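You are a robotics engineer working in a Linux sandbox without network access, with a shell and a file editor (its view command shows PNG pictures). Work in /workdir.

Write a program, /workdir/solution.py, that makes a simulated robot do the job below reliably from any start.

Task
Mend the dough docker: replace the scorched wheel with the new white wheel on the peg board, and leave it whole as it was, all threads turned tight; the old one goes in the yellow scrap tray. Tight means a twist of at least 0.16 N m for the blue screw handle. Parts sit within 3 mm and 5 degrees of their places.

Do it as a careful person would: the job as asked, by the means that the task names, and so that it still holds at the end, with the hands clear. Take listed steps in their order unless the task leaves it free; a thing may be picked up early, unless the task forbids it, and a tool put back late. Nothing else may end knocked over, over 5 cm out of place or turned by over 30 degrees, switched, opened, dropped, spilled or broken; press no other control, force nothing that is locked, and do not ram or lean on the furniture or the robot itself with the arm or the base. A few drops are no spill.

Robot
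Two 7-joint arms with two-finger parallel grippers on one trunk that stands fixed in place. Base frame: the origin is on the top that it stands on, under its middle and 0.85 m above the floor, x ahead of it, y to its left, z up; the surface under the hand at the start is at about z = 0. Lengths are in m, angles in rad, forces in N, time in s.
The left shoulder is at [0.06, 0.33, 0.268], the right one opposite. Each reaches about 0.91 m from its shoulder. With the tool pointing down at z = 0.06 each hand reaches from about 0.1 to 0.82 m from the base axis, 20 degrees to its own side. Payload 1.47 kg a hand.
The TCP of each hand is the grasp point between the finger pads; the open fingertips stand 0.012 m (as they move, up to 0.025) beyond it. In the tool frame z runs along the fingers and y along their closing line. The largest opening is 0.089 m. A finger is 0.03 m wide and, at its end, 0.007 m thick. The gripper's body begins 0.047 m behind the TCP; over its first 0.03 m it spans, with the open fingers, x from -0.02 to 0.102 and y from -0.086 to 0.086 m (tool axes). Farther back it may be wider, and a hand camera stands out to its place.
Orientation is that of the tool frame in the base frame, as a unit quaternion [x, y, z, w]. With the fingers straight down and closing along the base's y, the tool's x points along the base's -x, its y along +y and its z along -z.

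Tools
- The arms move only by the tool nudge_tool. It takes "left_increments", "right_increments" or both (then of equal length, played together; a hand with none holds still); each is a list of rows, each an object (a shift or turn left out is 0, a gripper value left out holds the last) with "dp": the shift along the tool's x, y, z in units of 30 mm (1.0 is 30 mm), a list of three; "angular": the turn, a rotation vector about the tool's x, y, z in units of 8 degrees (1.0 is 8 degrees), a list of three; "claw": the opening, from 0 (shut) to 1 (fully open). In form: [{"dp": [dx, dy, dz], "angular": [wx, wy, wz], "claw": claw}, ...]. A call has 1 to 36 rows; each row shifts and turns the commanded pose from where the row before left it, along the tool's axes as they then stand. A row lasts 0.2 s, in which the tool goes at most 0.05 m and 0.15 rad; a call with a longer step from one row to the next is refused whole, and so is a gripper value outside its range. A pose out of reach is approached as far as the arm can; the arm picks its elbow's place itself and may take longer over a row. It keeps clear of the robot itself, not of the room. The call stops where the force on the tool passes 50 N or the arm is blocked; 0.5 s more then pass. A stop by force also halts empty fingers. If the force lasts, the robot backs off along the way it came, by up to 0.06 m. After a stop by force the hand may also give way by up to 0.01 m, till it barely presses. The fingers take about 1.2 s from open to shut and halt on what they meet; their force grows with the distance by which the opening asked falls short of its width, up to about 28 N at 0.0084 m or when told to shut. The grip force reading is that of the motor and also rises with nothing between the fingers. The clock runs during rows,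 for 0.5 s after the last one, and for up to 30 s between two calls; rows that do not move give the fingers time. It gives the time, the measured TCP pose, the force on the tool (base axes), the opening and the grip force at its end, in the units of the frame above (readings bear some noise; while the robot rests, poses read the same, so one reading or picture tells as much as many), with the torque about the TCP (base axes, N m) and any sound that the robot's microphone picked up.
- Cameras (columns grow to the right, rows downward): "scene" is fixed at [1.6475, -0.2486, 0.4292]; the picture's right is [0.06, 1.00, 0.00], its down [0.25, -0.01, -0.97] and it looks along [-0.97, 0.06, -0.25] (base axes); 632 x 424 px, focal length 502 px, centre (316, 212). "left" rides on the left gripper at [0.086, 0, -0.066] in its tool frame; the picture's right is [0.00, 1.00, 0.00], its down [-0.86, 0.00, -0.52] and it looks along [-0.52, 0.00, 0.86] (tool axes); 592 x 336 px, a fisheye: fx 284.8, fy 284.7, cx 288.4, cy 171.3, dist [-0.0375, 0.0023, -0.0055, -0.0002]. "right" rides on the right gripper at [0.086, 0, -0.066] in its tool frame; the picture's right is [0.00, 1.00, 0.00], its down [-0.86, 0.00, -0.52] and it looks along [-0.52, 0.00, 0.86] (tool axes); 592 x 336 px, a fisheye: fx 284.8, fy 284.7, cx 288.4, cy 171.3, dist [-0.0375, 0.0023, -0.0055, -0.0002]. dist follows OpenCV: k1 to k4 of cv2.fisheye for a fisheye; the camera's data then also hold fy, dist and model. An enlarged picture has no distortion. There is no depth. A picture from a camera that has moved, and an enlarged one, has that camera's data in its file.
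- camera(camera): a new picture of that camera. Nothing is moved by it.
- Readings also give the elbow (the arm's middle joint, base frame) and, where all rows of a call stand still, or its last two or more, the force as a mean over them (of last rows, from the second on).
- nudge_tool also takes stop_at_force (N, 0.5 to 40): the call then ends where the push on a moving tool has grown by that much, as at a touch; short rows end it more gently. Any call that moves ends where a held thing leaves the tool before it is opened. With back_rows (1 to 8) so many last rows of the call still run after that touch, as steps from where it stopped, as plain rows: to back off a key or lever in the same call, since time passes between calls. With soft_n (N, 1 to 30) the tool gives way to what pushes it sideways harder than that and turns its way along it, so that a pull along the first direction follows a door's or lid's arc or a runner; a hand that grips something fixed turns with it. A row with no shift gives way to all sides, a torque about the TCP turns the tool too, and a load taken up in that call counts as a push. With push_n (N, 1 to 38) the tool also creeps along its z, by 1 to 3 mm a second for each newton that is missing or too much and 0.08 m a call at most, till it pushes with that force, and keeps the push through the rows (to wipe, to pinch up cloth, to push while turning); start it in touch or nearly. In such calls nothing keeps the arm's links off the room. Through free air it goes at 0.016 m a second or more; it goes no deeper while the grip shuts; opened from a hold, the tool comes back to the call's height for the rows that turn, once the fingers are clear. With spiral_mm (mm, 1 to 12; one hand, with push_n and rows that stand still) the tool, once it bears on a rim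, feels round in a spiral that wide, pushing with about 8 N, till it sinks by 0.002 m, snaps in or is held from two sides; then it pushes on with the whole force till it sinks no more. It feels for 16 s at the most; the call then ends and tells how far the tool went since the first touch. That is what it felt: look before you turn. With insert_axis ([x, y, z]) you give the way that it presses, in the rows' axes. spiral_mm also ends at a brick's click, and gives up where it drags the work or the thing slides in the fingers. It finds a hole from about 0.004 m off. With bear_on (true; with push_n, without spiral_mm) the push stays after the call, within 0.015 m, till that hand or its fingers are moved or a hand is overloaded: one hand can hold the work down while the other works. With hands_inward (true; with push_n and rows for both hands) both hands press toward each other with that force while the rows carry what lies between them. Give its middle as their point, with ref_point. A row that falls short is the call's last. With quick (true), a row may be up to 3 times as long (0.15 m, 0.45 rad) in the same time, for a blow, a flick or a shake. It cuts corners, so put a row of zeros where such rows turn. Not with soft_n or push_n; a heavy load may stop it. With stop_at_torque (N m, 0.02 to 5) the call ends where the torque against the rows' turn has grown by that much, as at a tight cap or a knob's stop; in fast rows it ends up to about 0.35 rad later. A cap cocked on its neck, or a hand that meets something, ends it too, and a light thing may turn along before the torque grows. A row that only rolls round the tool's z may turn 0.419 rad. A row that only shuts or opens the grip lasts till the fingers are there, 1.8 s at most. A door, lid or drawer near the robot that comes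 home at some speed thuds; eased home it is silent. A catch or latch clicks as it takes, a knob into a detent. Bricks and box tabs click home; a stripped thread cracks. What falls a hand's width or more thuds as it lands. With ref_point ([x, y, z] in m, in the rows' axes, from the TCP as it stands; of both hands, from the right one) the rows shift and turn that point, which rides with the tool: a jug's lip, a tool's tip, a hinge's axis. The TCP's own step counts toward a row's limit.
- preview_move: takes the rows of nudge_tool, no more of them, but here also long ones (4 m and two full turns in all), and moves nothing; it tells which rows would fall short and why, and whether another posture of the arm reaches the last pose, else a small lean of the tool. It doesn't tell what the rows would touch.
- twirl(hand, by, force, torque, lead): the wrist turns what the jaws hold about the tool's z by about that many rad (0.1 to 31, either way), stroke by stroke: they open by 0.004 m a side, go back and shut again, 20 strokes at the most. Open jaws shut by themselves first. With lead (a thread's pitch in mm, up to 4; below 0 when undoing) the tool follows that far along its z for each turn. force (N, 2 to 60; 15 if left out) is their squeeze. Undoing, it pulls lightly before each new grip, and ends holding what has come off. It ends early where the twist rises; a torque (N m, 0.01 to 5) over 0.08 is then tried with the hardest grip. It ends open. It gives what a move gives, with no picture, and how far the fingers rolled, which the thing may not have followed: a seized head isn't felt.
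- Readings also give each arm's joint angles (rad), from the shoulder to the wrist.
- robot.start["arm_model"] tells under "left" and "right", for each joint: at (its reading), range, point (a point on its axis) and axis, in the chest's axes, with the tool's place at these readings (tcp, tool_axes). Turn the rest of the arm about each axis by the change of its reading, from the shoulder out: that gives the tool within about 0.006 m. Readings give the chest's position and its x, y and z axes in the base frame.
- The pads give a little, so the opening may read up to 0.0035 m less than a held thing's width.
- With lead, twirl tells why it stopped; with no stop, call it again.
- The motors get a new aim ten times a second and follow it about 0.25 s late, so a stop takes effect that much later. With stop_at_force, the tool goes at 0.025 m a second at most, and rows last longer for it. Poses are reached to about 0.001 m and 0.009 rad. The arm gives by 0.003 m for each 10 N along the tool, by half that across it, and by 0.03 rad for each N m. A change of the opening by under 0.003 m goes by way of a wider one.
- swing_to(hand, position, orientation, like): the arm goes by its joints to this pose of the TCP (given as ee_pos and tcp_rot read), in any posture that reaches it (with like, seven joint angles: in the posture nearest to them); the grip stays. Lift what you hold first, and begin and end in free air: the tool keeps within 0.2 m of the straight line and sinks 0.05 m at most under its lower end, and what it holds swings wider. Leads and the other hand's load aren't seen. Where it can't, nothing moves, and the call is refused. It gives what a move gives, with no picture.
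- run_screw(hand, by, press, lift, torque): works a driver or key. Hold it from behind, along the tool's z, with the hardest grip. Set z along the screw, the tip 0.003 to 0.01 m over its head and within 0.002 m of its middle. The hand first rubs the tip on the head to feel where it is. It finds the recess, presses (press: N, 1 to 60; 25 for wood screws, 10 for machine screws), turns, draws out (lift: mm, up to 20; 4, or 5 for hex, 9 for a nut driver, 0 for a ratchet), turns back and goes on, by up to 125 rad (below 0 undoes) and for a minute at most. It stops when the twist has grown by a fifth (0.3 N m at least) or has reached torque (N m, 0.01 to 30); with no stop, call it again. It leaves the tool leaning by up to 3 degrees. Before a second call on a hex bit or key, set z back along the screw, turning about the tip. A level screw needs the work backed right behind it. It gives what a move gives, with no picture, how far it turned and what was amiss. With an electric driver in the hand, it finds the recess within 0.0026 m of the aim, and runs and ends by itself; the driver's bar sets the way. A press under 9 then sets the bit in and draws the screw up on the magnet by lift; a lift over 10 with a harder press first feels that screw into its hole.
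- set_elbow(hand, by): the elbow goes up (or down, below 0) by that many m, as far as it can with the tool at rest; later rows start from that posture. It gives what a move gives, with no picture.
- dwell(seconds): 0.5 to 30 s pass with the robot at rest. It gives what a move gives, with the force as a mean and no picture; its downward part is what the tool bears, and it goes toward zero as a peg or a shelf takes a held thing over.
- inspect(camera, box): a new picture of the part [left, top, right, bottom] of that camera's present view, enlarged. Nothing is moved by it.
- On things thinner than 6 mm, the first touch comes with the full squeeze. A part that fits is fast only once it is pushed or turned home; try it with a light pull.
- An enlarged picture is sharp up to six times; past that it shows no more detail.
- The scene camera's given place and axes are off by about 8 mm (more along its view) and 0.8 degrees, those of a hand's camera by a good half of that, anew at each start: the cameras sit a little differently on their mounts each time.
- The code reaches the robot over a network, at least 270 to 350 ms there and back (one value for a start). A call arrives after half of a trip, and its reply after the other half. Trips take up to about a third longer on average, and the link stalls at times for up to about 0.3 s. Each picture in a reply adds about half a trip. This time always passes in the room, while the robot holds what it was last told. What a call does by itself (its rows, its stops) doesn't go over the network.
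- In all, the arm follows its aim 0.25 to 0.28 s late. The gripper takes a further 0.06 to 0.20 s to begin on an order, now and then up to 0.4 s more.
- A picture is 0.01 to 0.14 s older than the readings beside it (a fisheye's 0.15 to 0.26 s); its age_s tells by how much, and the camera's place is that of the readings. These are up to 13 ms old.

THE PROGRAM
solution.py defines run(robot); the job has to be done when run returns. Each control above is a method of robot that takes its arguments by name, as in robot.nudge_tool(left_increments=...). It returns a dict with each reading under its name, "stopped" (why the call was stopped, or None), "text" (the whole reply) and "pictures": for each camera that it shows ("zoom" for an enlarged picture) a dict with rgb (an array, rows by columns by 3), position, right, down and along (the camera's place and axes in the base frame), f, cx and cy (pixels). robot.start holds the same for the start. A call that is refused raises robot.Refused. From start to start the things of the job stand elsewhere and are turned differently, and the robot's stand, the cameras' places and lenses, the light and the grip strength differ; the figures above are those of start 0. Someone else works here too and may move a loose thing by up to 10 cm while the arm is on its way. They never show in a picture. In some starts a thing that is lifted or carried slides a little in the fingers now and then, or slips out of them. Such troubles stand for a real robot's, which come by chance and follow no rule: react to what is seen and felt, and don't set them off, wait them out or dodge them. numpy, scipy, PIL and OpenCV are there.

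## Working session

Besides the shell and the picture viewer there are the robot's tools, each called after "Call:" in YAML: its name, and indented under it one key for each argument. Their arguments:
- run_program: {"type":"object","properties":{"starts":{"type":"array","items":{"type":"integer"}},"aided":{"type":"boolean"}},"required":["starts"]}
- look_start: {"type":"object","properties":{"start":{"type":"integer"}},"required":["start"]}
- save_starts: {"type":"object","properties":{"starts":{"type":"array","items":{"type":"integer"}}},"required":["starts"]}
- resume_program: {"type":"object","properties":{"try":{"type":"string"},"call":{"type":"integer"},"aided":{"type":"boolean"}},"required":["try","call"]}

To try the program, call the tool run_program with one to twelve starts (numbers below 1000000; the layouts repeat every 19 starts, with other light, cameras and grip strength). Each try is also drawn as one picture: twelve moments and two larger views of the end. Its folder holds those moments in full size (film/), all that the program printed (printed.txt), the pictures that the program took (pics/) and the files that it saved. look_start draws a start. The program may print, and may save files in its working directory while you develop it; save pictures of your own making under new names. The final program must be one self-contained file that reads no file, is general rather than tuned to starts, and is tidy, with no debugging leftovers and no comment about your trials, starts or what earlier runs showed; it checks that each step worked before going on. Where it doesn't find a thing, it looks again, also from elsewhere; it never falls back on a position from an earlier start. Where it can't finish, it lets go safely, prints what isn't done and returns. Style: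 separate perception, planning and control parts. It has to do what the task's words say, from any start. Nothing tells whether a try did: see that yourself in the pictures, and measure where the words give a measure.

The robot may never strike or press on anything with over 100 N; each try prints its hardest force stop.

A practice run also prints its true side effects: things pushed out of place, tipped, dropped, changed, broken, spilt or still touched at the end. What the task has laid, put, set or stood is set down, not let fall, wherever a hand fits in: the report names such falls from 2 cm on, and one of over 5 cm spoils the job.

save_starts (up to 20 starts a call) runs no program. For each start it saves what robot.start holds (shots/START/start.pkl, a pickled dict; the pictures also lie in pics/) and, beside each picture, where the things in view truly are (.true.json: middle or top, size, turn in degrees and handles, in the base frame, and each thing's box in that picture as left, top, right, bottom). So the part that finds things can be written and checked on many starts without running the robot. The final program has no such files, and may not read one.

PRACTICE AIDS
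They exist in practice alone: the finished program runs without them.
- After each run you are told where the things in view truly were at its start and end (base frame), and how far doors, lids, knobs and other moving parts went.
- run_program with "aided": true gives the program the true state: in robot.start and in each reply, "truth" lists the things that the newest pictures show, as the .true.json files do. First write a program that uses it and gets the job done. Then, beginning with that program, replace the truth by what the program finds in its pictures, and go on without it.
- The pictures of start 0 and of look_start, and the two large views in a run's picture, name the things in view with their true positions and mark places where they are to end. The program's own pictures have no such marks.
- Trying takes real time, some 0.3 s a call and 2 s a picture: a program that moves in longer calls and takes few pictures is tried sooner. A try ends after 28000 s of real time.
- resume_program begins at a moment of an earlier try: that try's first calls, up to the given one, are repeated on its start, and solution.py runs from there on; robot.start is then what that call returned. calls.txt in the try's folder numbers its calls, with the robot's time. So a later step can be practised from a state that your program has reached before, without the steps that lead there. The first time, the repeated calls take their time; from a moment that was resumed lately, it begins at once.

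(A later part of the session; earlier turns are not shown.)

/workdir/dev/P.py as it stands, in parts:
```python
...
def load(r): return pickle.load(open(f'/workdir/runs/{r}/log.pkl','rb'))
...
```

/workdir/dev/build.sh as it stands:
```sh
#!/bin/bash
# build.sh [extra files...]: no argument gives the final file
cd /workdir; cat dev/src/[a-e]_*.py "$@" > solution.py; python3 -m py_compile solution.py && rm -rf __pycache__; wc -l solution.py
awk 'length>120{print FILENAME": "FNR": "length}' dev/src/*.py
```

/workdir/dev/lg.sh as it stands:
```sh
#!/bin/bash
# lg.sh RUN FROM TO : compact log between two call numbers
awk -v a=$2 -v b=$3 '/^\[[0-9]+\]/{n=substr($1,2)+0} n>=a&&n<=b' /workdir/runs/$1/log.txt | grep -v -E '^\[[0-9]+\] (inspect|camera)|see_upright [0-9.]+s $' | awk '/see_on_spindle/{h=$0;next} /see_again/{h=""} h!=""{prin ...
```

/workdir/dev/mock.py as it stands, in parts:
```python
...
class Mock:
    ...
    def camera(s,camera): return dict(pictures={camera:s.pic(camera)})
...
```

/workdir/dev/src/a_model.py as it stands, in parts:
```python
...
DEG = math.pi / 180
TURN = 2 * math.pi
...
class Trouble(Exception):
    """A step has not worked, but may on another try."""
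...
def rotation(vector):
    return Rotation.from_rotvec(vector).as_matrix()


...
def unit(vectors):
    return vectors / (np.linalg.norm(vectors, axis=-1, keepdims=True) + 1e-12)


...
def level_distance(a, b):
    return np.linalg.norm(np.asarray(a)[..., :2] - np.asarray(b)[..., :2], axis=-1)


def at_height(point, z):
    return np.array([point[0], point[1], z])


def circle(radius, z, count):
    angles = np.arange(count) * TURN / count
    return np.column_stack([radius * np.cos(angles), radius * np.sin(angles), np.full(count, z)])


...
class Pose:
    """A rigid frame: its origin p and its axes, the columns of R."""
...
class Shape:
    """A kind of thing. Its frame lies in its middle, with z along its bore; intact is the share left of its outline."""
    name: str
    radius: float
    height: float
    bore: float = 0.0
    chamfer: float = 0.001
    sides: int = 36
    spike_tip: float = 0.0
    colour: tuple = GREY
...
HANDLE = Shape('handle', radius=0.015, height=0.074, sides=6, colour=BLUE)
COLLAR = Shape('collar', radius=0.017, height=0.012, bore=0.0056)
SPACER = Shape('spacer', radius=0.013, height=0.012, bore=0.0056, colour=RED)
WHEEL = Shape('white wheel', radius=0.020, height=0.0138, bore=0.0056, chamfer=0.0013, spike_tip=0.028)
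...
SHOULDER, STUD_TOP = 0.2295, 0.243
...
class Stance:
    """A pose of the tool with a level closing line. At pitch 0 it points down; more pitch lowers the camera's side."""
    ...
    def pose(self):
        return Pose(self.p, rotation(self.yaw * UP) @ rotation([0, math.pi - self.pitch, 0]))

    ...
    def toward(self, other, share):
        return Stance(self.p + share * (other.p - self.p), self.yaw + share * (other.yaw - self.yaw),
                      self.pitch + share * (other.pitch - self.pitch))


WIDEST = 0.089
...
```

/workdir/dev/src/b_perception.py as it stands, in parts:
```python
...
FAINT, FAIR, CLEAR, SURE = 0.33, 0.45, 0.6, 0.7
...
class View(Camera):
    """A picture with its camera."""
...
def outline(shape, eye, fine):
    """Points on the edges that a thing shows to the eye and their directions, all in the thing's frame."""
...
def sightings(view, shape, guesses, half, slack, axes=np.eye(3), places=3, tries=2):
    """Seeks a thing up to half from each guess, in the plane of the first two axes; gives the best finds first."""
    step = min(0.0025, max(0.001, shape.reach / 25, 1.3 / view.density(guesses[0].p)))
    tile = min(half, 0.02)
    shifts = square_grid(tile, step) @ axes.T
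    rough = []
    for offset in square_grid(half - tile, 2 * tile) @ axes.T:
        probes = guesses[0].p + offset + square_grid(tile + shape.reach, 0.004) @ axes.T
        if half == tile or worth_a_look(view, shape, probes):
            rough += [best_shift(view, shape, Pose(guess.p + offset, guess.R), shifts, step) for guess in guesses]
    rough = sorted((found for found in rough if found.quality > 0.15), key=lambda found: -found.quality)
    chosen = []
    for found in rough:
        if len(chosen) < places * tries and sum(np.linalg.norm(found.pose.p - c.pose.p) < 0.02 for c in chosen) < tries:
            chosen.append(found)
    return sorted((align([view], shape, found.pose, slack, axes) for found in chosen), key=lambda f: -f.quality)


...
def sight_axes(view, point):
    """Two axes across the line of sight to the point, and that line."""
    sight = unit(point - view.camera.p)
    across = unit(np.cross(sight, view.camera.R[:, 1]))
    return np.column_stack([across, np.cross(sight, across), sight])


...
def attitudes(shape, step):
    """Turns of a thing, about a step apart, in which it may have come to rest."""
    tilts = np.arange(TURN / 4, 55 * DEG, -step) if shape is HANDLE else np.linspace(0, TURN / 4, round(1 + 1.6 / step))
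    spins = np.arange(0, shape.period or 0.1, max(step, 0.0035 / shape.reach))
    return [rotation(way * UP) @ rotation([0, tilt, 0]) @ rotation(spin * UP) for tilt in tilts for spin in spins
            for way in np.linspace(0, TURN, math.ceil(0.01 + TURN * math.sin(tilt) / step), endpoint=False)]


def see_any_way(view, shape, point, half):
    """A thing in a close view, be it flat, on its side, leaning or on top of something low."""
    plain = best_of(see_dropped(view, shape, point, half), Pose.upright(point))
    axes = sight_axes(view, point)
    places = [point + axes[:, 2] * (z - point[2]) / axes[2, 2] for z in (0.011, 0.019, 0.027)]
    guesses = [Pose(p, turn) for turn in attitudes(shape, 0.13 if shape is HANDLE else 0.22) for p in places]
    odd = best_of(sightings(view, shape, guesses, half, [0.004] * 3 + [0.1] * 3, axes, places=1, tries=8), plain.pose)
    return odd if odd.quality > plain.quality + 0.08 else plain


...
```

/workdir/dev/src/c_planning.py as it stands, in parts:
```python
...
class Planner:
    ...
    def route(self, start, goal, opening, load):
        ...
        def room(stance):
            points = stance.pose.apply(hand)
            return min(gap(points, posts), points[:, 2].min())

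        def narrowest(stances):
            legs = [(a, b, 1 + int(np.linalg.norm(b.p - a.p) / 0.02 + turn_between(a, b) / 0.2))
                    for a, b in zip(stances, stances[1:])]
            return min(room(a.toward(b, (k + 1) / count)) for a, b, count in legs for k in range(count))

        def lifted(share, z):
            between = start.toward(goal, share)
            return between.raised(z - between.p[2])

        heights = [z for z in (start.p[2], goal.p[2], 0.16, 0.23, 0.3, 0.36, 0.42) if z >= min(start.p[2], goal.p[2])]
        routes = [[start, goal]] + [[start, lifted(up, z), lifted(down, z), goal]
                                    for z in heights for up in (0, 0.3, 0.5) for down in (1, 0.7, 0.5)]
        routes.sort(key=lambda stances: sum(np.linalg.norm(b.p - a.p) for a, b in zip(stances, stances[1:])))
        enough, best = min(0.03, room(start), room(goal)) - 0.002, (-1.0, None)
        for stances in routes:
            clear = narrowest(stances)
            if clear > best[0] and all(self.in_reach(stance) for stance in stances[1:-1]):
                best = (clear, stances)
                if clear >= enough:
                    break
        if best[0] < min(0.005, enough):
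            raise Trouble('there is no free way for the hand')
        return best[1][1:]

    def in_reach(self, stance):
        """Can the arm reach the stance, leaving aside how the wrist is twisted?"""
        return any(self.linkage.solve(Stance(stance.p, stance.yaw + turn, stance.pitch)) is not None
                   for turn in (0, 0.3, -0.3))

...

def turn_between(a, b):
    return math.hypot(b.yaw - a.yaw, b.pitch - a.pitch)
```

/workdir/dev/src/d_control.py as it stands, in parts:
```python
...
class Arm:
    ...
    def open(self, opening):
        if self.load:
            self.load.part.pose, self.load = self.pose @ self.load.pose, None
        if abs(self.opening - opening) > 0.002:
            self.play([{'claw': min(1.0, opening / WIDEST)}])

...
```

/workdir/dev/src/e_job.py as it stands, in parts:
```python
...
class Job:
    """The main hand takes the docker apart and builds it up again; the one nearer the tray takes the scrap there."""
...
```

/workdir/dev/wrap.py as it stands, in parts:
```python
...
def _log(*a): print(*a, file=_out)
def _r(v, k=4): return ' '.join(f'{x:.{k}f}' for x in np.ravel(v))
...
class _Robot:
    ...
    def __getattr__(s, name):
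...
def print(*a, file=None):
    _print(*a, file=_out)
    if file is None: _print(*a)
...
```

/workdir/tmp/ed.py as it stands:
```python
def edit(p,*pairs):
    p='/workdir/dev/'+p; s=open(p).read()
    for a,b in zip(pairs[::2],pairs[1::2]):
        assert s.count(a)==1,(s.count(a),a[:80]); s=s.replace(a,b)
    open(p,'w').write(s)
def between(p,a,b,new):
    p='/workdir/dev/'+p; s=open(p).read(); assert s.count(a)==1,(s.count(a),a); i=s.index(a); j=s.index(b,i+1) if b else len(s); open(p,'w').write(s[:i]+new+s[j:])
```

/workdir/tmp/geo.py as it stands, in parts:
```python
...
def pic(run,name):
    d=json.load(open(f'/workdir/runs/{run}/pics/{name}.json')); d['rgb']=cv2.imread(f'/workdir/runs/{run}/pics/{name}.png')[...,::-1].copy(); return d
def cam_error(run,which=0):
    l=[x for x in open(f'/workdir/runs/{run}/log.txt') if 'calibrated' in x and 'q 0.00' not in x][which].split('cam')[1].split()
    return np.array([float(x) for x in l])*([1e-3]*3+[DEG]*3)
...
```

```bash
cd /workdir/tmp; python3 - <<'E'
from ed import *
between('src/c_planning.py',"        def lifted(share, z):","    def in_reach",'''        enough, best = min(0.03, room(start), room(goal)) - 0.002, (-1.0, None)
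        for routes in (routes_over(start, goal), routes_round(start, goal)):
            for stances in sorted(routes, key=lambda way: sum(np.linalg.norm(b.p - a.p) for a, b in zip(way, way[1:]))):
                clear = narrowest(stances)
                if clear > best[0] and all(self.in_reach(stance) for stance in stances[1:-1]):
                    best = (clear, stances)
                    if clear >= enough:
                        break
            if best[0] >= min(0.015, enough):
                break
        if best[0] < min(0.005, enough):
            raise Trouble('there is no free way for the hand')
        return best[1][1:]

''')
edit('src/c_planning.py',"""def turn_between(a, b):
    return math.hypot(b.yaw - a.yaw, b.pitch - a.pitch)
""","""def turn_between(a, b):
    return math.hypot(b.yaw - a.yaw, b.pitch - a.pitch)


def via(start, goal, share, z, aside=0.0):
    between = start.toward(goal, share)
    return Stance(at_height(between.p + aside, z), between.yaw, between.pitch)


def routes_over(start, goal):
    heights = [z for z in (start.p[2], goal.p[2], 0.16, 0.23, 0.3, 0.36, 0.42) if z >= min(start.p[2], goal.p[2])]
    return [[start, goal]] + [[start, via(start, goal, up, z), via(start, goal, down, z), goal]
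                              for z in heights for up in (0, 0.3, 0.5) for down in (1, 0.7, 0.5)]


def routes_round(start, goal):
    heights = itertools.product((start.p[2], 0.2, 0.33), (goal.p[2], 0.2, 0.33))
    return [[start, via(start, goal, 0, first, out * aside), via(start, goal, 1, last, back * aside), goal]
            for first, last in heights for aside in circle(0.14, 0.0, 8) for out, back in ((0, 1), (1, 0), (1, 1))]
""")
edit('src/b_perception.py',"len(chosen) < places * tries and sum(np.linalg.norm(found.pose.p - c.pose.p) < 0.02 for c in chosen) < tries:\n","len(chosen) < places * tries and sum(level_distance(found.pose.p, c.pose.p) < 0.02 for c in chosen) < tries:\n")
edit('src/a_model.py','"""A kind of thing. Its frame lies in its middle, with z along its bore; intact is the share left of its outline."""','"""A kind of thing. Its frame lies in its middle, z along its bore; intact is the share left of its outline."""')
E
cd ../dev; export OMP_NUM_THREADS=1; (python3 ../tmp/dbg.py 2 13 9 | cut -c1-500 &
cat > ../tmp/t13.py <<'E'
from geo import *
r='010_start26'; e=cam_error(r); rng=np.random.default_rng(0)
rec=pickle.load(open(f'/workdir/runs/{r}/rec.pkl','rb'))
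cases=[('084_zoom',HANDLE),('110_zoom',COLLAR),('130_zoom',WHEEL),('151_zoom',SPACER),('233_zoom',SPACER),('195_zoom',WHEEL)]
ims=[]
for name,sh in cases:
    p=pic(r,name); v=View(p,e)
    ray=v.camera.R@unit(np.array([(296-p['cx'])/p['f'],(296-p['cy'])/p['f'],1])); z=0.037 if sh is HANDLE else 0.027 if name=='195_zoom' else 0.007
    pt=v.camera.p+ray*(z-v.camera.p[2])/ray[2]
    t=time.time(); s=see_any_way(v,sh,pt,0.02); print(name,sh.name,round(s.quality,2),np.round(s.pose.p,4),round(s.pose.tilt/DEG),round(time.time()-t,1))
    if sh is HANDLE: continue
    for k in range(2):
        a=rng.uniform(0,TURN); R=rotation(np.array([math.cos(a),math.sin(a),0])*rng.uniform(12,40)*DEG); tgt=at_height(s.pose.p,rng.uniform(0.012,0.024))
        T=Pose(tgt-R@s.pose.p,R); c=T@v.camera; q=dict(p,position=c.p,right=c.R[:,0],down=c.R[:,1],along=c.R[:,2]); v2=View(q,np.zeros(6)); true=T@s.pose
        t=time.time(); s2=see_any_way(v2,sh,true.p+rng.normal(0,0.003,3),0.02)
        print('    ',round(s2.quality,2),np.round((s2.pose.p-true.p)*1e3,1),'ang',round(math.acos(min(1,abs(s2.pose.R[:,2]@true.R[:,2])))/DEG,1),'tilt',round(true.tilt/DEG),round(time.time()-t,1))
E
cd ../tmp; python3 t13.py > t13.txt 2>&1; wait; cat t13.txt)
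```

```text
2 2 sim 338 calls 127 pics 34 swings 13 short 0.53 cpu 23 [('scorched wheel', [0.07, -0.04], None), ('scorched wheel', [0.26, -0.17], None)] ['Stopped: neither hand can grip the scorched wheel. Not done: putting the scorched wheel in the tray; putting the new wheel and the other rings on; screwing the handle tight.']
13 13 sim 598 calls 222 pics 61 swings 12 short 0.00 cpu 21 [('handle', [-0.13, -0.05], -67), ('scorched wheel', [0.07, -0.01], None)] ['The docker is mended.']
9 9 sim 623 calls 237 pics 71 swings 8 short 0.00 cpu 23 [('handle', [-0.16, -0.11], 2), ('white wheel', [-0.28, 0.08], None), ('spacer', [-0.07, 0.02], None), ('white wheel', [-0.07, 0.11], None)] ['The docker is mended.']
084_zoom handle 0.92 [ 0.2403 -0.0389  0.037 ] 0 90.4
110_zoom collar 0.8 [ 0.3712 -0.1174  0.0065] 0 9.6
     0.83 [-0.  -0.  -0.1] ang 0.3 tilt 20 10.2
     0.81 [-0.3 -1.5 -2.5] ang 7.2 tilt 32 10.5
130_zoom white wheel 0.84 [0.2998 0.1012 0.0072] 0 25.1
     0.84 [0. 0. 0.] ang 0.1 tilt 13 22.8
     0.84 [0.1 0.1 0.1] ang 0.2 tilt 24 24.2
151_zoom spacer 0.82 [0.3603 0.1618 0.0061] 0 5.5
     0.79 [-0.2  1.3  1.1] ang 2.2 tilt 23 6.2
     0.83 [ 0. -0. -0.] ang 0.0 tilt 23 6.2
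233_zoom spacer 0.87 [0.4289 0.0914 0.0138] 90 4.5
     0.87 [-0. -0. -0.] ang 0.1 tilt 53 4.4
     0.87 [-0.   0.1  0. ] ang 0.1 tilt 75 4.5
195_zoom white wheel 0.81 [0.2606 0.2102 0.0275] 0 18.8
     0.81 [-0.  0. -0.] ang 0.0 tilt 35 20.2
     0.81 [-0. -0.  0.] ang 0.0 tilt 16 19.8
```

```bash
cd /workdir/tmp; python3 - <<'E'
from ed import *
edit('src/b_perception.py',
"    axes = sight_axes(view, point)\n    places","    if plain.quality > SURE + 0.07:\n        return plain\n    axes = sight_axes(view, point)\n    places",
"max(step, 0.0035 / shape.reach))","(0.0035 if shape.spike_tip else 0.008) / shape.reach)")
E
cat > ../dev/inject.py <<'E'


# ---- development only: drops parts on purpose to practise the recovery ----
_jobs = []
_init = Job.__init__
def _keep(self, robot):
    _jobs.append(self); _init(self, robot)
Job.__init__ = _keep
_HAZARD, _MOST = 1 / 70, 5
_state = dict(n=0, rng=None)
def _nudge(s, **k):
    call = _Robot.__getattr__(s, 'nudge_tool')
    if _state['rng'] is None: _state['rng'] = np.random.default_rng(int(np.sum(s.start['pictures']['left']['rgb'])))
    a = 'left' if 'left_increments' in k else 'right'
    job = _jobs[0]; hand = [h for h in job.hands if h.name == a][0]; rows = k[a + '_increments']
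    if hand.load and _state['n'] < _MOST:
        pose = hand.pose
        for i, row in enumerate(rows):
            dp = np.array(row.get('dp', [0, 0, 0])) * 0.03
            pose = pose @ Pose(dp, rotation(np.array(row.get('angular', [0, 0, 0])) * 8 * DEG))
            at = (pose @ hand.load.pose).p; foot = at[2] - hand.load.part.shape.height / 2
            free = foot > STUD_TOP + 0.003 if level_distance(at, job.scene.docker) < 0.01 else foot > 0.02
            if free and np.linalg.norm(dp) > 0.003 and _state['rng'].random() < _HAZARD:
                _state['n'] += 1
                _log(f'DROP {hand.load.part.name} at {_r(at)} rel {_r(at - job.scene.docker * [1, 1, 0], 3)}')
                j = max(0, i - 1)
                rows = rows[:j] + [dict(rows[j], claw=min(1, (hand.opening + 0.012) / WIDEST))] + rows[j + 1:j + 3]
                call(**dict(k, **{a + '_increments': rows}))
                r = dict(call(**{a + '_increments': [{}] * 3})); r['stopped'] = 'the held thing left the tool'
                return r
    return call(**k)
_Robot.nudge_tool = _nudge
E
cd /workdir; dev/build.sh dev/wrap.py dev/inject.py; grep -h see_in_hand runs/010_start*/log.txt | sed -E 's/.*s ([a-z ]+) q ([0-9.]+).*tilt ([0-9.]+) yaw.*ttilt ([0-9None]+) slid (.*)/\1|\2 \3 \4 \5/' | awk -F'|' '{split($2,a," "); if (a[4]^2+a[6]^2>4 || a[1]<0.6 || a[3]>1) print}'
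```

```text
1858 solution.py
handle|0.86 1.4 1 -0.1 0.4 3.9
scorched wheel|0.58 0.7 0 0.9 -0.7 -0.0
scorched wheel|0.59 0.0 0 -0.4 1.3 -0.2
handle|0.79 1.1 0 -2.1 0.6 1.3
spacer|0.79 7.6 8 -1.0 0.7 -0.3
scorched wheel|0.54 0.0 0 -0.1 1.2 0.3
handle|0.76 0.5 0 -0.7 -0.0 3.6
scorched wheel|0.54 1.3 0 0.5 -0.4 0.4
white wheel|0.72 3.4 3 0.3 -0.1 -1.4
handle|0.81 1.7 0 -0.5 -0.0 2.1
scorched wheel|0.57 1.1 0 -0.8 0.8 -0.5
```

Call:
run_program:
  starts: [27,28,29,30,31,32,33,34,35,36,37,38]
  aided: true

```text
start 27: the program ran to its end; ended at 859 s after 341 calls; force stops 0; side effects: none; picture: runs/011_start27/film.png
truly, at the start (base frame, m): white wheel middle [0.608, 0.057, 0.105], turned 135.0 degrees; red spacer middle [0.608, 0.057, 0.118], turned 135.0 degrees; white wheel middle [0.608, 0.057, 0.131], turned 135.0 degrees; red spacer middle [0.608, 0.057, 0.144], turned 135.0 degrees; white wheel middle [0.608, 0.057, 0.157], turned 135.0 degrees; red spacer middle [0.608, 0.057, 0.169], turned 135.0 degrees; white wheel middle [0.432, 0.032, 0.027], turned 134.0 degrees; red spacer middle [0.608, 0.057, 0.195], turned 135.0 degrees; white wheel middle [0.608, 0.057, 0.208], turned 135.0 degrees; steel collar middle [0.608, 0.057, 0.221], turned 135.0 degrees; blue screw handle middle [0.608, 0.057, 0.267], turned 135.0 degrees; scorched wheel middle [0.608, 0.057, 0.182], turned 135.0 degrees; docker scrap top [0.742, -0.092, 0.004], turned 135.0 degrees
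truly, at the end (base frame, m): white wheel middle [0.608, 0.056, 0.105], turned 132.0 degrees; red spacer middle [0.608, 0.056, 0.118], turned 132.0 degrees; white wheel middle [0.608, 0.056, 0.131], turned 132.0 degrees; red spacer middle [0.608, 0.056, 0.144], turned 132.0 degrees; white wheel middle [0.608, 0.056, 0.157], turned 132.0 degrees; red spacer middle [0.608, 0.056, 0.169], turned 132.0 degrees; white wheel middle [0.609, 0.057, 0.182], turned 131.0 degrees; red spacer middle [0.608, 0.057, 0.195], turned 179.0 degrees; white wheel middle [0.609, 0.057, 0.208], turned 132.0 degrees; steel collar middle [0.609, 0.057, 0.221], turned 116.0 degrees; blue screw handle middle [0.608, 0.057, 0.267], turned 14.0 degrees; scorched wheel middle [0.741, -0.092, 0.011], turned -46.0 degrees; docker scrap top [0.742, -0.092, 0.004], turned 135.0 degrees; syrup jug middle [0.163, -0.445, 0.05], turned -25.0 degrees
Trying again: the handle slipped out of the left hand.
Trying again: the scorched wheel slipped out of the right hand.
The docker is mended.
341 calls, 2742 s

start 28: the program ran to its end; ended at 795 s after 361 calls; force stops 0; side effects: none; picture: runs/011_start28/film.png
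truly, at the start (base frame, m): white wheel middle [0.467, -0.014, 0.105], turned 135.0 degrees; white wheel middle [0.467, -0.014, 0.131], turned 135.0 degrees; white wheel middle [0.467, -0.014, 0.157], turned 135.0 degrees; white wheel middle [0.317, 0.159, 0.027], turned 162.0 degrees; white wheel middle [0.467, -0.014, 0.208], turned 135.0 degrees; steel collar middle [0.467, -0.014, 0.221], turned 135.0 degrees; blue screw handle middle [0.467, -0.014, 0.267], turned 135.0 degrees; scorched wheel middle [0.467, -0.014, 0.182], turned 135.0 degrees; docker scrap top [0.601, -0.163, 0.004], turned 135.0 degrees; docker spindle middle [0.467, -0.014, 0.128], turned 135.0 degrees; pastry brush middle [0.269, -0.226, 0.005], turned 147.0 degrees
truly, at the end (base frame, m): white wheel middle [0.467, -0.014, 0.105], turned 132.0 degrees; red spacer middle [0.467, -0.014, 0.118], turned 132.0 degrees; white wheel middle [0.467, -0.014, 0.131], turned 132.0 degrees; red spacer middle [0.467, -0.014, 0.144], turned 132.0 degrees; white wheel middle [0.467, -0.014, 0.157], turned 132.0 degrees; red spacer middle [0.467, -0.014, 0.169], turned 132.0 degrees; white wheel middle [0.466, -0.014, 0.182], turned 162.0 degrees; red spacer middle [0.466, -0.014, 0.195], turned 19.0 degrees; white wheel middle [0.467, -0.014, 0.208], turned 132.0 degrees; steel collar middle [0.466, -0.014, 0.221], turned 132.0 degrees; blue screw handle middle [0.467, -0.014, 0.267], turned 79.0 degrees; scorched wheel middle [0.598, -0.165, 0.011], turned -117.0 degrees; docker scrap top [0.6, -0.164, 0.004], turned 135.0 degrees; pastry brush middle [0.269, -0.226, 0.005], turned 147.0 degrees
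Trying again: the handle slipped out of the left hand.
Trying again: the spacer slipped out of the left hand.
Trying again: the spacer slipped out of the left hand.
The docker is mended.
361 calls, 2754 s

start 29: the program ran to its end; ended at 820 s after 312 calls; force stops 0; side effects: docker worn was dropped, not set down; picture: runs/011_start29/film.png
truly, at the start (base frame, m): white wheel middle [0.608, 0.057, 0.105], turned 135.0 degrees; white wheel middle [0.608, 0.057, 0.131], turned 135.0 degrees; white wheel middle [0.608, 0.057, 0.157], turned 135.0 degrees; white wheel middle [0.442, 0.152, 0.027], turned 160.0 degrees; white wheel middle [0.608, 0.057, 0.208], turned 135.0 degrees; steel collar middle [0.608, 0.057, 0.221], turned 135.0 degrees; blue screw handle middle [0.608, 0.057, 0.267], turned 135.0 degrees; scorched wheel middle [0.608, 0.057, 0.182], turned 135.0 degrees; docker scrap top [0.742, -0.092, 0.004], turned 135.0 degrees; pastry brush middle [0.41, -0.156, 0.005], turned 147.0 degrees
truly, at the end (base frame, m): 
Trying again: the handle slipped out of the left hand.
Trying again: the white wheel slipped out of the left hand.
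Trying again: the white wheel slipped out of the left hand.
Trying again: the scorched wheel slipped out of the right hand.
Trying again: the scorched wheel slipped out of the right hand.
Trying again: the fingers met something on their way to the scorched wheel.
Trying again: the fingers met something on their way to the scorched wheel.
Trying again: the fingers met something on their way to the scorched wheel.
Trying again: the fingers met something on their way to the scorched wheel.
Trying again: the fingers met something on their way to the scorched wheel.
Trying again: the fingers met something on their way to the scorched wheel.
Trying again: the fingers met something on their way to the scorched wheel.
Trying again: the fingers met something on their way to the scorched wheel.
Stopped: the scorched wheel gives too much trouble. Not done: putting the scorched wheel in the tray; putting the new wheel and the other rings on; screwing the handle tight.
312 calls, 2686 s

start 30: the program ran to its end; ended at 904 s after 389 calls; force stops 0; side effects: none; picture: runs/011_start30/film.png
truly, at the start (base frame, m): white wheel middle [0.431, -0.05, 0.105], turned 135.0 degrees; red spacer middle [0.431, -0.05, 0.118], turned 135.0 degrees; white wheel middle [0.431, -0.05, 0.131], turned 135.0 degrees; red spacer middle [0.431, -0.05, 0.144], turned 135.0 degrees; white wheel middle [0.431, -0.05, 0.157], turned 135.0 degrees; red spacer middle [0.431, -0.05, 0.169], turned 135.0 degrees; white wheel middle [0.295, 0.005, 0.027], turned 107.0 degrees; red spacer middle [0.431, -0.05, 0.195], turned 135.0 degrees; white wheel middle [0.431, -0.05, 0.208], turned 135.0 degrees; steel collar middle [0.431, -0.05, 0.221], turned 135.0 degrees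; blue screw handle middle [0.431, -0.05, 0.267], turned 135.0 degrees; scorched wheel middle [0.431, -0.05, 0.182], turned 135.0 degrees; docker scrap top [0.566, -0.198, 0.004], turned 135.0 degrees; docker spindle middle [0.431, -0.05, 0.128], turned 135.0 degrees; pastry brush middle [0.233, -0.262, 0.005], turned 147.0 degrees
truly, at the end (base frame, m): white wheel middle [0.431, -0.05, 0.105], turned 132.0 degrees; red spacer middle [0.431, -0.05, 0.118], turned 132.0 degrees; white wheel middle [0.431, -0.05, 0.131], turned 132.0 degrees; red spacer middle [0.431, -0.05, 0.144], turned 132.0 degrees; white wheel middle [0.431, -0.05, 0.157], turned 132.0 degrees; red spacer middle [0.431, -0.05, 0.169], turned 132.0 degrees; white wheel middle [0.431, -0.049, 0.182], turned 101.0 degrees; red spacer middle [0.431, -0.05, 0.195], turned -171.0 degrees; white wheel middle [0.431, -0.049, 0.208], turned 133.0 degrees; steel collar middle [0.431, -0.05, 0.221], turned 147.0 degrees; blue screw handle middle [0.431, -0.049, 0.267], turned -163.0 degrees; scorched wheel middle [0.561, -0.194, 0.011], turned -120.0 degrees; docker scrap top [0.566, -0.198, 0.004], turned 135.0 degrees; pastry brush middle [0.233, -0.262, 0.005], turned 147.0 degrees
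Trying again: the handle slipped out of the left hand.
Trying again: the handle slipped out of the right hand.
Trying again: the spacer slipped out of the left hand.
Trying again: the white wheel slipped out of the left hand.
Trying again: the white wheel slipped out of the left hand.
The docker is mended.
389 calls, 2782 s

start 31: the program ran to its end; ended at 762 s after 315 calls; force stops 0; side effects: none; picture: runs/011_start31/film.png
truly, at the start (base frame, m): white wheel middle [0.608, 0.057, 0.105], turned 135.0 degrees; red spacer middle [0.608, 0.057, 0.118], turned 135.0 degrees; white wheel middle [0.608, 0.057, 0.131], turned 135.0 degrees; red spacer middle [0.608, 0.057, 0.144], turned 135.0 degrees; white wheel middle [0.608, 0.057, 0.157], turned 135.0 degrees; red spacer middle [0.608, 0.057, 0.169], turned 135.0 degrees; white wheel middle [0.437, 0.087, 0.027], turned 138.0 degrees; red spacer middle [0.608, 0.057, 0.195], turned 135.0 degrees; white wheel middle [0.608, 0.057, 0.208], turned 135.0 degrees; steel collar middle [0.608, 0.057, 0.221], turned 135.0 degrees; blue screw handle middle [0.608, 0.057, 0.267], turned 135.0 degrees; scorched wheel middle [0.608, 0.057, 0.182], turned 135.0 degrees; docker scrap top [0.742, -0.092, 0.004], turned 135.0 degrees
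truly, at the end (base frame, m): white wheel middle [0.608, 0.056, 0.105], turned 155.0 degrees; red spacer middle [0.608, 0.056, 0.118], turned 155.0 degrees; white wheel middle [0.608, 0.056, 0.131], turned 155.0 degrees; red spacer middle [0.608, 0.056, 0.144], turned 155.0 degrees; white wheel middle [0.608, 0.056, 0.157], turned 155.0 degrees; red spacer middle [0.608, 0.056, 0.17], turned 156.0 degrees; white wheel middle [0.437, 0.087, 0.027], turned 138.0 degrees; red spacer middle [0.349, 0.021, 0.006], turned 140.0 degrees; white wheel middle [0.509, 0.17, 0.007], turned 165.0 degrees; steel collar middle [0.419, 0.2, 0.006], turned 155.0 degrees; blue screw handle middle [0.451, -0.058, 0.037], turned 121.0 degrees; scorched wheel middle [0.721, -0.103, 0.017], turned 113.0 degrees; docker scrap top [0.742, -0.092, 0.004], turned 135.0 degrees; syrup jug middle [0.163, -0.445, 0.05], turned -25.0 degrees
Trying again: the handle slipped out of the left hand.
Trying again: the white wheel slipped out of the left hand.
Trying again: the scorched wheel slipped out of the right hand.
Trying again: the left hand does not get to its place.
Trying again: the scorched wheel is not where it was.
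Trying again: the left hand does not get to its place.
Trying again: the scorched wheel is not where it was.
Trying again: the left hand does not get to its place.
Trying again: the scorched wheel is not where it was.
Trying again: the left hand does not get to its place.
Trying again: the scorched wheel is not where it was.
Trying again: the left hand does not get to its place.
Stopped: the scorched wheel gives too much trouble. Not done: putting the scorched wheel in the tray; putting the new wheel and the other rings on; screwing the handle tight.
315 calls, 2559 s

start 32: the program ran to its end; ended at 877 s after 403 calls; force stops 0; side effects: none; picture: runs/011_start32/film.png
truly, at the start (base frame, m): white wheel middle [0.537, -0.014, 0.105], turned 135.0 degrees; red spacer middle [0.537, -0.014, 0.118], turned 135.0 degrees; white wheel middle [0.537, -0.014, 0.131], turned 135.0 degrees; red spacer middle [0.537, -0.014, 0.144], turned 135.0 degrees; white wheel middle [0.537, -0.014, 0.157], turned 135.0 degrees; red spacer middle [0.537, -0.014, 0.169], turned 135.0 degrees; white wheel middle [0.366, 0.027, 0.027], turned 152.0 degrees; red spacer middle [0.537, -0.014, 0.195], turned 135.0 degrees; white wheel middle [0.537, -0.014, 0.208], turned 135.0 degrees; steel collar middle [0.537, -0.014, 0.221], turned 135.0 degrees; blue screw handle middle [0.537, -0.014, 0.267], turned 135.0 degrees; scorched wheel middle [0.537, -0.014, 0.182], turned 135.0 degrees; docker scrap top [0.672, -0.163, 0.004], turned 135.0 degrees; docker spindle middle [0.537, -0.014, 0.128], turned 135.0 degrees; peg board middle [0.366, 0.027, 0.015], turned 152.0 degrees
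truly, at the end (base frame, m): white wheel middle [0.537, -0.015, 0.105], turned 139.0 degrees; red spacer middle [0.537, -0.015, 0.118], turned 139.0 degrees; white wheel middle [0.537, -0.015, 0.131], turned 139.0 degrees; red spacer middle [0.537, -0.015, 0.144], turned 139.0 degrees; white wheel middle [0.537, -0.015, 0.157], turned 139.0 degrees; red spacer middle [0.537, -0.015, 0.169], turned 139.0 degrees; white wheel middle [0.537, -0.015, 0.182], turned 169.0 degrees; red spacer middle [0.537, -0.015, 0.195], turned 141.0 degrees; white wheel middle [0.537, -0.014, 0.208], turned 140.0 degrees; steel collar middle [0.538, -0.015, 0.221], turned 139.0 degrees; blue screw handle middle [0.537, -0.014, 0.267], turned -49.0 degrees; scorched wheel middle [0.673, -0.165, 0.011], turned 120.0 degrees; docker scrap top [0.672, -0.163, 0.004], turned 135.0 degrees
Trying again: the handle slipped out of the left hand.
Trying again: the spacer slipped out of the left hand.
Trying again: the collar slipped out of the left hand.
The docker is mended.
403 calls, 3214 s

start 33: the program ran to its end; ended at 1224 s after 577 calls; force stops 0; side effects: none; picture: runs/011_start33/film.png
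truly, at the start (base frame, m): white wheel middle [0.608, 0.057, 0.105], turned 135.0 degrees; red spacer middle [0.608, 0.057, 0.118], turned 135.0 degrees; white wheel middle [0.608, 0.057, 0.131], turned 135.0 degrees; red spacer middle [0.608, 0.057, 0.144], turned 135.0 degrees; white wheel middle [0.608, 0.057, 0.157], turned 135.0 degrees; red spacer middle [0.608, 0.057, 0.169], turned 135.0 degrees; white wheel middle [0.401, 0.076, 0.027], turned 96.0 degrees; red spacer middle [0.608, 0.057, 0.195], turned 135.0 degrees; white wheel middle [0.608, 0.057, 0.208], turned 135.0 degrees; steel collar middle [0.608, 0.057, 0.221], turned 135.0 degrees; blue screw handle middle [0.608, 0.057, 0.267], turned 135.0 degrees; scorched wheel middle [0.608, 0.057, 0.182], turned 135.0 degrees; docker scrap top [0.742, -0.092, 0.004], turned 135.0 degrees; pastry brush middle [0.41, -0.156, 0.005], turned 147.0 degrees
truly, at the end (base frame, m): white wheel middle [0.608, 0.057, 0.105], turned 135.0 degrees; red spacer middle [0.608, 0.057, 0.118], turned 135.0 degrees; white wheel middle [0.608, 0.057, 0.131], turned 135.0 degrees; red spacer middle [0.608, 0.057, 0.144], turned 135.0 degrees; white wheel middle [0.608, 0.057, 0.157], turned 135.0 degrees; red spacer middle [0.608, 0.057, 0.169], turned 135.0 degrees; white wheel middle [0.608, 0.056, 0.182], turned -44.0 degrees; red spacer middle [0.608, 0.056, 0.195], turned 150.0 degrees; white wheel middle [0.608, 0.056, 0.208], turned 134.0 degrees; steel collar middle [0.608, 0.056, 0.221], turned 135.0 degrees; blue screw handle middle [0.451, -0.061, 0.037], turned -180.0 degrees; scorched wheel middle [0.741, -0.09, 0.011], turned 118.0 degrees; docker scrap top [0.742, -0.092, 0.004], turned 135.0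 degrees; syrup jug middle [0.163, -0.445, 0.05], turned -25.0 degrees
Trying again: the collar slipped out of the left hand.
Trying again: the white wheel slipped out of the left hand.
Trying again: the handle slipped out of the left hand.
Trying again: the handle has met something on its way down.
Trying again: the handle has met something on its way down.
Trying again: the handle slipped out of the left hand.
Trying again: the handle slipped out of the left hand.
Trying again: the handle has met something on its way down.
Trying again: the handle has met something on its way down.
Trying again: the handle has met something on its way down.
Trying again: the handle has met something on its way down.
Trying again: the handle has met something on its way down.
Stopped: the handle gives too much trouble. Not done: screwing the handle tight.
577 calls, 3028 s

start 34: the program ran to its end; ended at 698 s after 307 calls; force stops 0; side effects: none; picture: runs/011_start34/film.png
truly, at the start (base frame, m): white wheel middle [0.396, -0.014, 0.105], turned 135.0 degrees; red spacer middle [0.396, -0.014, 0.118], turned 135.0 degrees; white wheel middle [0.396, -0.014, 0.131], turned 135.0 degrees; red spacer middle [0.396, -0.014, 0.144], turned 135.0 degrees; white wheel middle [0.396, -0.014, 0.157], turned 135.0 degrees; red spacer middle [0.396, -0.014, 0.169], turned 135.0 degrees; white wheel middle [0.167, 0.083, 0.027], turned 119.0 degrees; red spacer middle [0.396, -0.014, 0.195], turned 135.0 degrees; white wheel middle [0.396, -0.014, 0.208], turned 135.0 degrees; steel collar middle [0.396, -0.014, 0.221], turned 135.0 degrees; blue screw handle middle [0.396, -0.014, 0.267], turned 135.0 degrees; scorched wheel middle [0.396, -0.014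, 0.182], turned 135.0 degrees; docker scrap top [0.53, -0.163, 0.004], turned 135.0 degrees; docker spindle middle [0.396, -0.014, 0.128], turned 135.0 degrees
truly, at the end (base frame, m): white wheel middle [0.396, -0.014, 0.105], turned 132.0 degrees; red spacer middle [0.396, -0.014, 0.118], turned 132.0 degrees; white wheel middle [0.396, -0.014, 0.131], turned 132.0 degrees; red spacer middle [0.396, -0.014, 0.144], turned 132.0 degrees; white wheel middle [0.396, -0.014, 0.157], turned 132.0 degrees; red spacer middle [0.396, -0.014, 0.169], turned 132.0 degrees; white wheel middle [0.395, -0.014, 0.182], turned 132.0 degrees; red spacer middle [0.395, -0.014, 0.195], turned -143.0 degrees; white wheel middle [0.396, -0.013, 0.208], turned 133.0 degrees; steel collar middle [0.395, -0.014, 0.221], turned 102.0 degrees; blue screw handle middle [0.396, -0.014, 0.267], turned 15.0 degrees; scorched wheel middle [0.529, -0.16, 0.011], turned 119.0 degrees; docker scrap top [0.53, -0.163, 0.004], turned 135.0 degrees; tapered steel bowl middle [0.396, -0.481, 0.031], turned 135.0 degrees; pastry brush middle [0.198, -0.226, 0.005], turned 147.0 degrees
Trying again: the spacer slipped out of the left hand.
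The docker is mended.
307 calls, 2540 s

start 35: the program ran to its end; ended at 386 s after 159 calls; force stops 0; side effects: none; picture: runs/011_start35/film.png
truly, at the start (base frame, m): white wheel middle [0.502, -0.05, 0.105], turned 135.0 degrees; red spacer middle [0.502, -0.05, 0.118], turned 135.0 degrees; white wheel middle [0.502, -0.05, 0.131], turned 135.0 degrees; red spacer middle [0.502, -0.05, 0.144], turned 135.0 degrees; white wheel middle [0.502, -0.05, 0.157], turned 135.0 degrees; red spacer middle [0.502, -0.05, 0.169], turned 135.0 degrees; white wheel middle [0.335, 0.11, 0.027], turned 152.0 degrees; red spacer middle [0.502, -0.05, 0.195], turned 135.0 degrees; white wheel middle [0.502, -0.05, 0.208], turned 135.0 degrees; steel collar middle [0.502, -0.05, 0.221], turned 135.0 degrees; blue screw handle middle [0.502, -0.05, 0.267], turned 135.0 degrees; scorched wheel middle [0.502, -0.05, 0.182], turned 135.0 degrees; docker scrap top [0.636, -0.198, 0.004], turned 135.0 degrees
truly, at the end (base frame, m): white wheel middle [0.502, -0.049, 0.105], turned 136.0 degrees; red spacer middle [0.502, -0.049, 0.118], turned 136.0 degrees; white wheel middle [0.502, -0.049, 0.131], turned 136.0 degrees; red spacer middle [0.502, -0.049, 0.144], turned 136.0 degrees; white wheel middle [0.502, -0.049, 0.157], turned 136.0 degrees; red spacer middle [0.502, -0.049, 0.169], turned 136.0 degrees; white wheel middle [0.335, 0.11, 0.027], turned 152.0 degrees; red spacer middle [0.502, -0.049, 0.195], turned 136.0 degrees; white wheel middle [0.502, -0.049, 0.208], turned 136.0 degrees; steel collar middle [0.502, -0.049, 0.221], turned 136.0 degrees; blue screw handle middle [0.417, -0.15, 0.013], turned 59.0 degrees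; scorched wheel middle [0.502, -0.049, 0.182], turned 136.0 degrees; docker scrap top [0.636, -0.198, 0.004], turned 135.0 degrees; docker spindle middle [0.502, -0.049, 0.128], turned 136.0 degrees; pastry brush middle [0.304, -0.262, 0.005], turned 147.0 degrees; peg board middle [0.335, 0.11, 0.015], turned 152.0 degrees
Trying again: the handle slipped out of the left hand.
Trying again: the handle slipped out of the left hand.
Trying again: the handle slipped out of the left hand.
Trying again: the left hand cannot rise.
Trying again: the handle slipped out of the left hand.
Trying again: the left hand cannot rise.
Trying again: the left hand cannot rise.
Trying again: the left hand cannot rise.
Trying again: the left hand cannot rise.
Trying again: the left hand cannot rise.
Stopped: the handle gives too much trouble. Not done: taking off the parts above the scorched wheel; putting the scorched wheel in the tray; putting the new wheel and the other rings on; screwing the handle tight.
While letting go: the left hand cannot rise.
159 calls, 1364 s

start 36: the program ran to its end; ended at 1060 s after 483 calls; force stops 0; side effects: none; picture: runs/011_start36/film.png
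truly, at the start (base frame, m): white wheel middle [0.608, 0.057, 0.105], turned 135.0 degrees; white wheel middle [0.608, 0.057, 0.131], turned 135.0 degrees; white wheel middle [0.608, 0.057, 0.157], turned 135.0 degrees; white wheel middle [0.447, 0.042, 0.027], turned 150.0 degrees; red spacer middle [0.608, 0.057, 0.195], turned 135.0 degrees; white wheel middle [0.608, 0.057, 0.208], turned 135.0 degrees; steel collar middle [0.608, 0.057, 0.221], turned 135.0 degrees; blue screw handle middle [0.608, 0.057, 0.267], turned 135.0 degrees; scorched wheel middle [0.608, 0.057, 0.182], turned 135.0 degrees; docker scrap top [0.742, -0.092, 0.004], turned 135.0 degrees
truly, at the end (base frame, m): white wheel middle [0.608, 0.056, 0.105], turned 132.0 degrees; red spacer middle [0.608, 0.056, 0.118], turned 132.0 degrees; white wheel middle [0.608, 0.056, 0.131], turned 132.0 degrees; red spacer middle [0.608, 0.056, 0.144], turned 132.0 degrees; white wheel middle [0.608, 0.056, 0.157], turned 132.0 degrees; white wheel middle [0.607, 0.057, 0.182], turned 162.0 degrees; red spacer middle [0.607, 0.057, 0.195], turned 131.0 degrees; white wheel middle [0.608, 0.056, 0.208], turned 102.0 degrees; steel collar middle [0.608, 0.056, 0.221], turned 127.0 degrees; blue screw handle middle [0.608, 0.057, 0.267], turned -171.0 degrees; scorched wheel middle [0.742, -0.093, 0.011], turned 119.0 degrees; docker scrap top [0.743, -0.092, 0.004], turned 135.0 degrees; syrup jug middle [0.163, -0.445, 0.05], turned -25.0 degrees
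Trying again: the collar slipped out of the left hand.
Trying again: the white wheel is not where it was.
Trying again: the collar slipped out of the left hand.
Trying again: the handle slipped out of the left hand.
Trying again: the handle slipped out of the left hand.
Trying again: the handle slipped out of the left hand.
Trying again: the handle is not where it was.
The docker is mended.
483 calls, 3089 s

start 37: the program ran to its end; ended at 857 s after 417 calls; force stops 0; side effects: none; picture: runs/011_start37/film.png
truly, at the start (base frame, m): white wheel middle [0.467, -0.014, 0.105], turned 135.0 degrees; red spacer middle [0.467, -0.014, 0.118], turned 135.0 degrees; white wheel middle [0.467, -0.014, 0.131], turned 135.0 degrees; red spacer middle [0.467, -0.014, 0.144], turned 135.0 degrees; white wheel middle [0.467, -0.014, 0.157], turned 135.0 degrees; red spacer middle [0.467, -0.014, 0.169], turned 135.0 degrees; white wheel middle [0.336, 0.107, 0.027], turned 105.0 degrees; red spacer middle [0.467, -0.014, 0.195], turned 135.0 degrees; white wheel middle [0.467, -0.014, 0.208], turned 135.0 degrees; steel collar middle [0.467, -0.014, 0.221], turned 135.0 degrees; blue screw handle middle [0.467, -0.014, 0.267], turned 135.0 degrees; scorched wheel middle [0.467, -0.014, 0.182], turned 135.0 degrees; docker scrap top [0.601, -0.163, 0.004], turned 135.0 degrees; docker spindle middle [0.467, -0.014, 0.128], turned 135.0 degrees
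truly, at the end (base frame, m): white wheel middle [0.467, -0.014, 0.105], turned 137.0 degrees; red spacer middle [0.467, -0.014, 0.118], turned 137.0 degrees; white wheel middle [0.467, -0.014, 0.131], turned 137.0 degrees; red spacer middle [0.467, -0.014, 0.144], turned 137.0 degrees; white wheel middle [0.467, -0.014, 0.157], turned 137.0 degrees; red spacer middle [0.467, -0.014, 0.169], turned 137.0 degrees; white wheel middle [0.467, -0.015, 0.182], turned 107.0 degrees; red spacer middle [0.466, -0.014, 0.195], turned 167.0 degrees; white wheel middle [0.467, -0.015, 0.208], turned 107.0 degrees; steel collar middle [0.466, -0.014, 0.221], turned 106.0 degrees; blue screw handle middle [0.18, -0.02, 0.013], turned -121.0 degrees; scorched wheel middle [0.597, -0.16, 0.011], turned 119.0 degrees; docker scrap top [0.601, -0.163, 0.004], turned 135.0 degrees; pastry brush middle [0.269, -0.226, 0.005], turned 147.0 degrees
Trying again: the collar slipped out of the left hand.
Trying again: the handle slipped out of the left hand.
Trying again: the handle slipped out of the left hand.
Trying again: the handle slipped out of the left hand.
Trying again: the handle slipped out of the left hand.
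Trying again: the left hand does not come to its place.
Trying again: the left hand does not come to its place.
Trying again: the left hand does not come to its place.
Trying again: the left hand does not come to its place.
Trying again: the left hand does not come to its place.
Trying again: the left hand does not come to its place.
Stopped: the handle gives too much trouble. Not done: screwing the handle tight.
While letting go: the left hand does not come to its place.
417 calls, 2347 s

start 38: the program ran to its end; ended at 782 s after 363 calls; force stops 0; side effects: none; picture: runs/011_start38/film.png
truly, at the start (base frame, m): white wheel middle [0.537, -0.014, 0.105], turned 135.0 degrees; red spacer middle [0.537, -0.014, 0.118], turned 135.0 degrees; white wheel middle [0.537, -0.014, 0.131], turned 135.0 degrees; red spacer middle [0.537, -0.014, 0.144], turned 135.0 degrees; white wheel middle [0.537, -0.014, 0.157], turned 135.0 degrees; red spacer middle [0.537, -0.014, 0.169], turned 135.0 degrees; white wheel middle [0.403, 0.084, 0.027], turned 137.0 degrees; red spacer middle [0.537, -0.014, 0.195], turned 135.0 degrees; white wheel middle [0.537, -0.014, 0.208], turned 135.0 degrees; steel collar middle [0.537, -0.014, 0.221], turned 135.0 degrees; blue screw handle middle [0.537, -0.014, 0.267], turned 135.0 degrees; scorched wheel middle [0.537, -0.014, 0.182], turned 135.0 degrees; docker scrap top [0.672, -0.163, 0.004], turned 135.0 degrees; peg board middle [0.403, 0.084, 0.015], turned 137.0 degrees; docker spindle middle [0.537, -0.014, 0.128], turned 135.0 degrees
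truly, at the end (base frame, m): white wheel middle [0.538, -0.014, 0.105], turned 132.0 degrees; red spacer middle [0.538, -0.014, 0.118], turned 132.0 degrees; white wheel middle [0.538, -0.014, 0.131], turned 132.0 degrees; red spacer middle [0.538, -0.014, 0.144], turned 132.0 degrees; white wheel middle [0.538, -0.014, 0.157], turned 132.0 degrees; red spacer middle [0.538, -0.014, 0.169], turned 132.0 degrees; white wheel middle [0.537, -0.013, 0.182], turned 133.0 degrees; red spacer middle [0.537, -0.015, 0.195], turned 119.0 degrees; white wheel middle [0.537, -0.015, 0.208], turned 134.0 degrees; steel collar middle [0.537, -0.015, 0.221], turned 133.0 degrees; blue screw handle middle [0.537, -0.014, 0.267], turned 77.0 degrees; scorched wheel middle [0.67, -0.162, 0.011], turned 119.0 degrees; docker scrap top [0.672, -0.163, 0.004], turned 135.0 degrees
Trying again: the handle slipped out of the left hand.
Trying again: the handle slipped out of the left hand.
Trying again: the handle slipped out of the left hand.
The docker is mended.
363 calls, 2754 s
```

```bash
cd /workdir; grep -h DROP runs/011_start*/log.txt | wc -l; F='settle.follow|\.open|regrip|see_upright|see_dropped|shows_hole|is_bare|== (stretch|recover)'; dev/lg.sh 011_start31 15 82 130 | grep -v -E "$F" | cut -c1-125 | sed -n 3,34p; echo; grep -A9 '== tighten' runs/011_start32/log.txt | grep tighten | sed -E 's/.* (y-?[0-9]+) .* f (.*) q .*/\1 \2/' | tr '\n' ';'; grep -E 'see_again.*(handle|wheel)' runs/011_start32/log.txt | sed -E 's/.*s ([a-z ]+) q.* p [-0-9.]+ [-0-9.]+ ([0-9.]+) tilt [0-9.]+ yaw (-?[0-9]+).*/\1 \2 \3/' | tr '\n' ';'
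```

```text
43
 see_again handle q 0.92 p .6082 .0569 .2659 yaw 15 err 0.2 -0.1 -1.1 yaw 0
18 l follow._nudge n3 p .6090 .0566 .3442 y135 w .0422 f -0.3 -0.1 0.2 tz -0.01  
19 l feel._nudge n11 p .6089 .0565 .2920 y135 w .0422 f 0.8 0.6 -0.2 tz -0.02  
20 l follow._nudge n3 p .6073 .0571 .2909 y135 w .0422 f 0.2 0.1 0.2 tz -0.06  
21 l follow._nudge n3 p .6086 .0563 .2908 y135 w .0422 f -0.3 0.1 0.0 tz -0.01  
22 l follow._nudge n3 p .6086 .0569 .2904 y135 w .0422 f -0.1 0.1 -0.2 tz 0.03  
23 l follow._nudge n3 p .6073 .0571 .2903 y135 w .0422 f -0.1 -0.1 0.0 tz 0.01  
24 l grip._nudge n1 p .6073 .0571 .2903 y135 w .0259 f 0.1 -0.2 -0.1 tz 0.00  
== unscrew
25 l stroke._nudge n8 p .6082 .0567 .2912 y-55 w .0259 f 0.0 -2.0 -0.4 tz -0.04  
26 l open._nudge n1 p .6082 .0568 .2911 y-55 w .0431 f 0.0 0.1 0.0 tz -0.03  
28 l grip._nudge n1 p .6080 .0565 .2911 y6 w .0261 f 0.1 -0.1 0.1 tz -0.04  
29 l stroke._nudge n13 p .6076 .0572 .2923 y-61 w .0261 f 0.8 -0.8 -1.7 tz -0.06  
30 l open._nudge n1 p .6081 .0575 .2937 y-61 w .0425 f 0.2 -0.1 -0.7 tz -0.01  
32 l follow._nudge n3 p .6074 .0573 .2917 y-1 w .0430 f 0.1 0.2 -0.1 tz 0.02  
33 l grip._nudge n1 p .6074 .0571 .2917 y-1 w .0261 f 0.1 -0.2 -0.1 tz 0.01  
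34 l stroke._nudge n14 p .6080 .0573 .2928 y-61 w .0261 f -0.3 -0.9 -1.2 tz 0.03  
35 l open._nudge n1 p .6082 .0574 .2935 y-61 w .0432 f -0.1 0.0 -0.7 tz -0.02  
37 l grip._nudge n1 p .6081 .0569 .2929 y-1 w .0261 f -0.1 -0.3 0.2 tz -0.03  
38 l stroke._nudge n14 p .6081 .0575 .2940 y-61 w .0261 f 0.1 -0.5 0.6 tz -0.07  
39 l open._nudge n1 p .6083 .0574 .2949 y-61 w .0432 f 0.1 -0.2 -0.9 tz 0.01  
41 l grip._nudge n1 p .6080 .0569 .2942 y-1 w .0258 f 0.2 -0.1 0.4 tz -0.01  
42 l stroke._nudge n14 p .6085 .0569 .2954 y-61 w .0258 f 0.0 -1.1 -1.0 tz -0.01  
43 l open._nudge n1 p .6082 .0569 .2963 y-61 w .0427 f -0.1 -0.2 -0.6 tz -0.01  
45 l grip._nudge n1 p .6085 .0572 .2963 y-1 w .0262 f 0.1 0.1 0.1 tz 0.01  
46 l stroke._nudge n14 p .6079 .0571 .2974 y-61 w .0262 f 0.6 -1.2 0.2 tz -0.02  
47 l open._nudge n1 p .6080 .0570 .2974 y-61 w .0430 f -0.0 0.2 0.2 tz 0.01  
49 l grip._nudge n1 p .6080 .0570 .2979 y-0 w .0257 f -0.1 -0.2 0.1 tz -0.03  
50 l stroke._nudge n14 p .6079 .0574 .2989 y-61 w .0257 f 0.6 -0.8 0.6 tz -0.04  
51 l open._nudge n1 p .6081 .0573 .2988 y-61 w .0430 f -0.0 0.1 0.2 tz 0.02  
53 l grip._nudge n1 p .6082 .0569 .2985 y-1 w .0262 f 0.1 -0.0 0.3 tz -0.01  
54 l stroke._nudge n14 p .6084 .0576 .2999 y-61 w .0262 f -0.3 0.2 -0.5 tz -0.03  

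== tighten;y-155 -0.1 -0.1 -0.0 tz 0.03;y-157 -0.8 0.3 -3.0 tz 0.16;y-159 -2.5 -1.3 -3.6 tz 0.21;y-161 -2.8 -0.1 -1.9 tz 0.25;y-163 -1.8 -0.2 -1.5 tz 0.20;y-165 -1.6 -0.1 -0.1 tz 0.27;y-167 -3.6 0.3 -0.1 tz 0.28;y-169 -3.5 0.4 -0.1 tz 0.32;handle 0.2666 15;handle 0.2743 -1;handle 0.0369 -120;white wheel 0.2087 22;white wheel 0.0076 30;scorched wheel 0.1829 23;scorched wheel 0.0117 -0;white wheel 0.0272 2;white wheel 0.0272 2;white wheel 0.1831 23;white wheel 0.0074 30;white wheel 0.0073 30;white wheel 0.2085 22;handle 0.0371 -120;handle 0.0371 -121;handle 0.2669 11;
```

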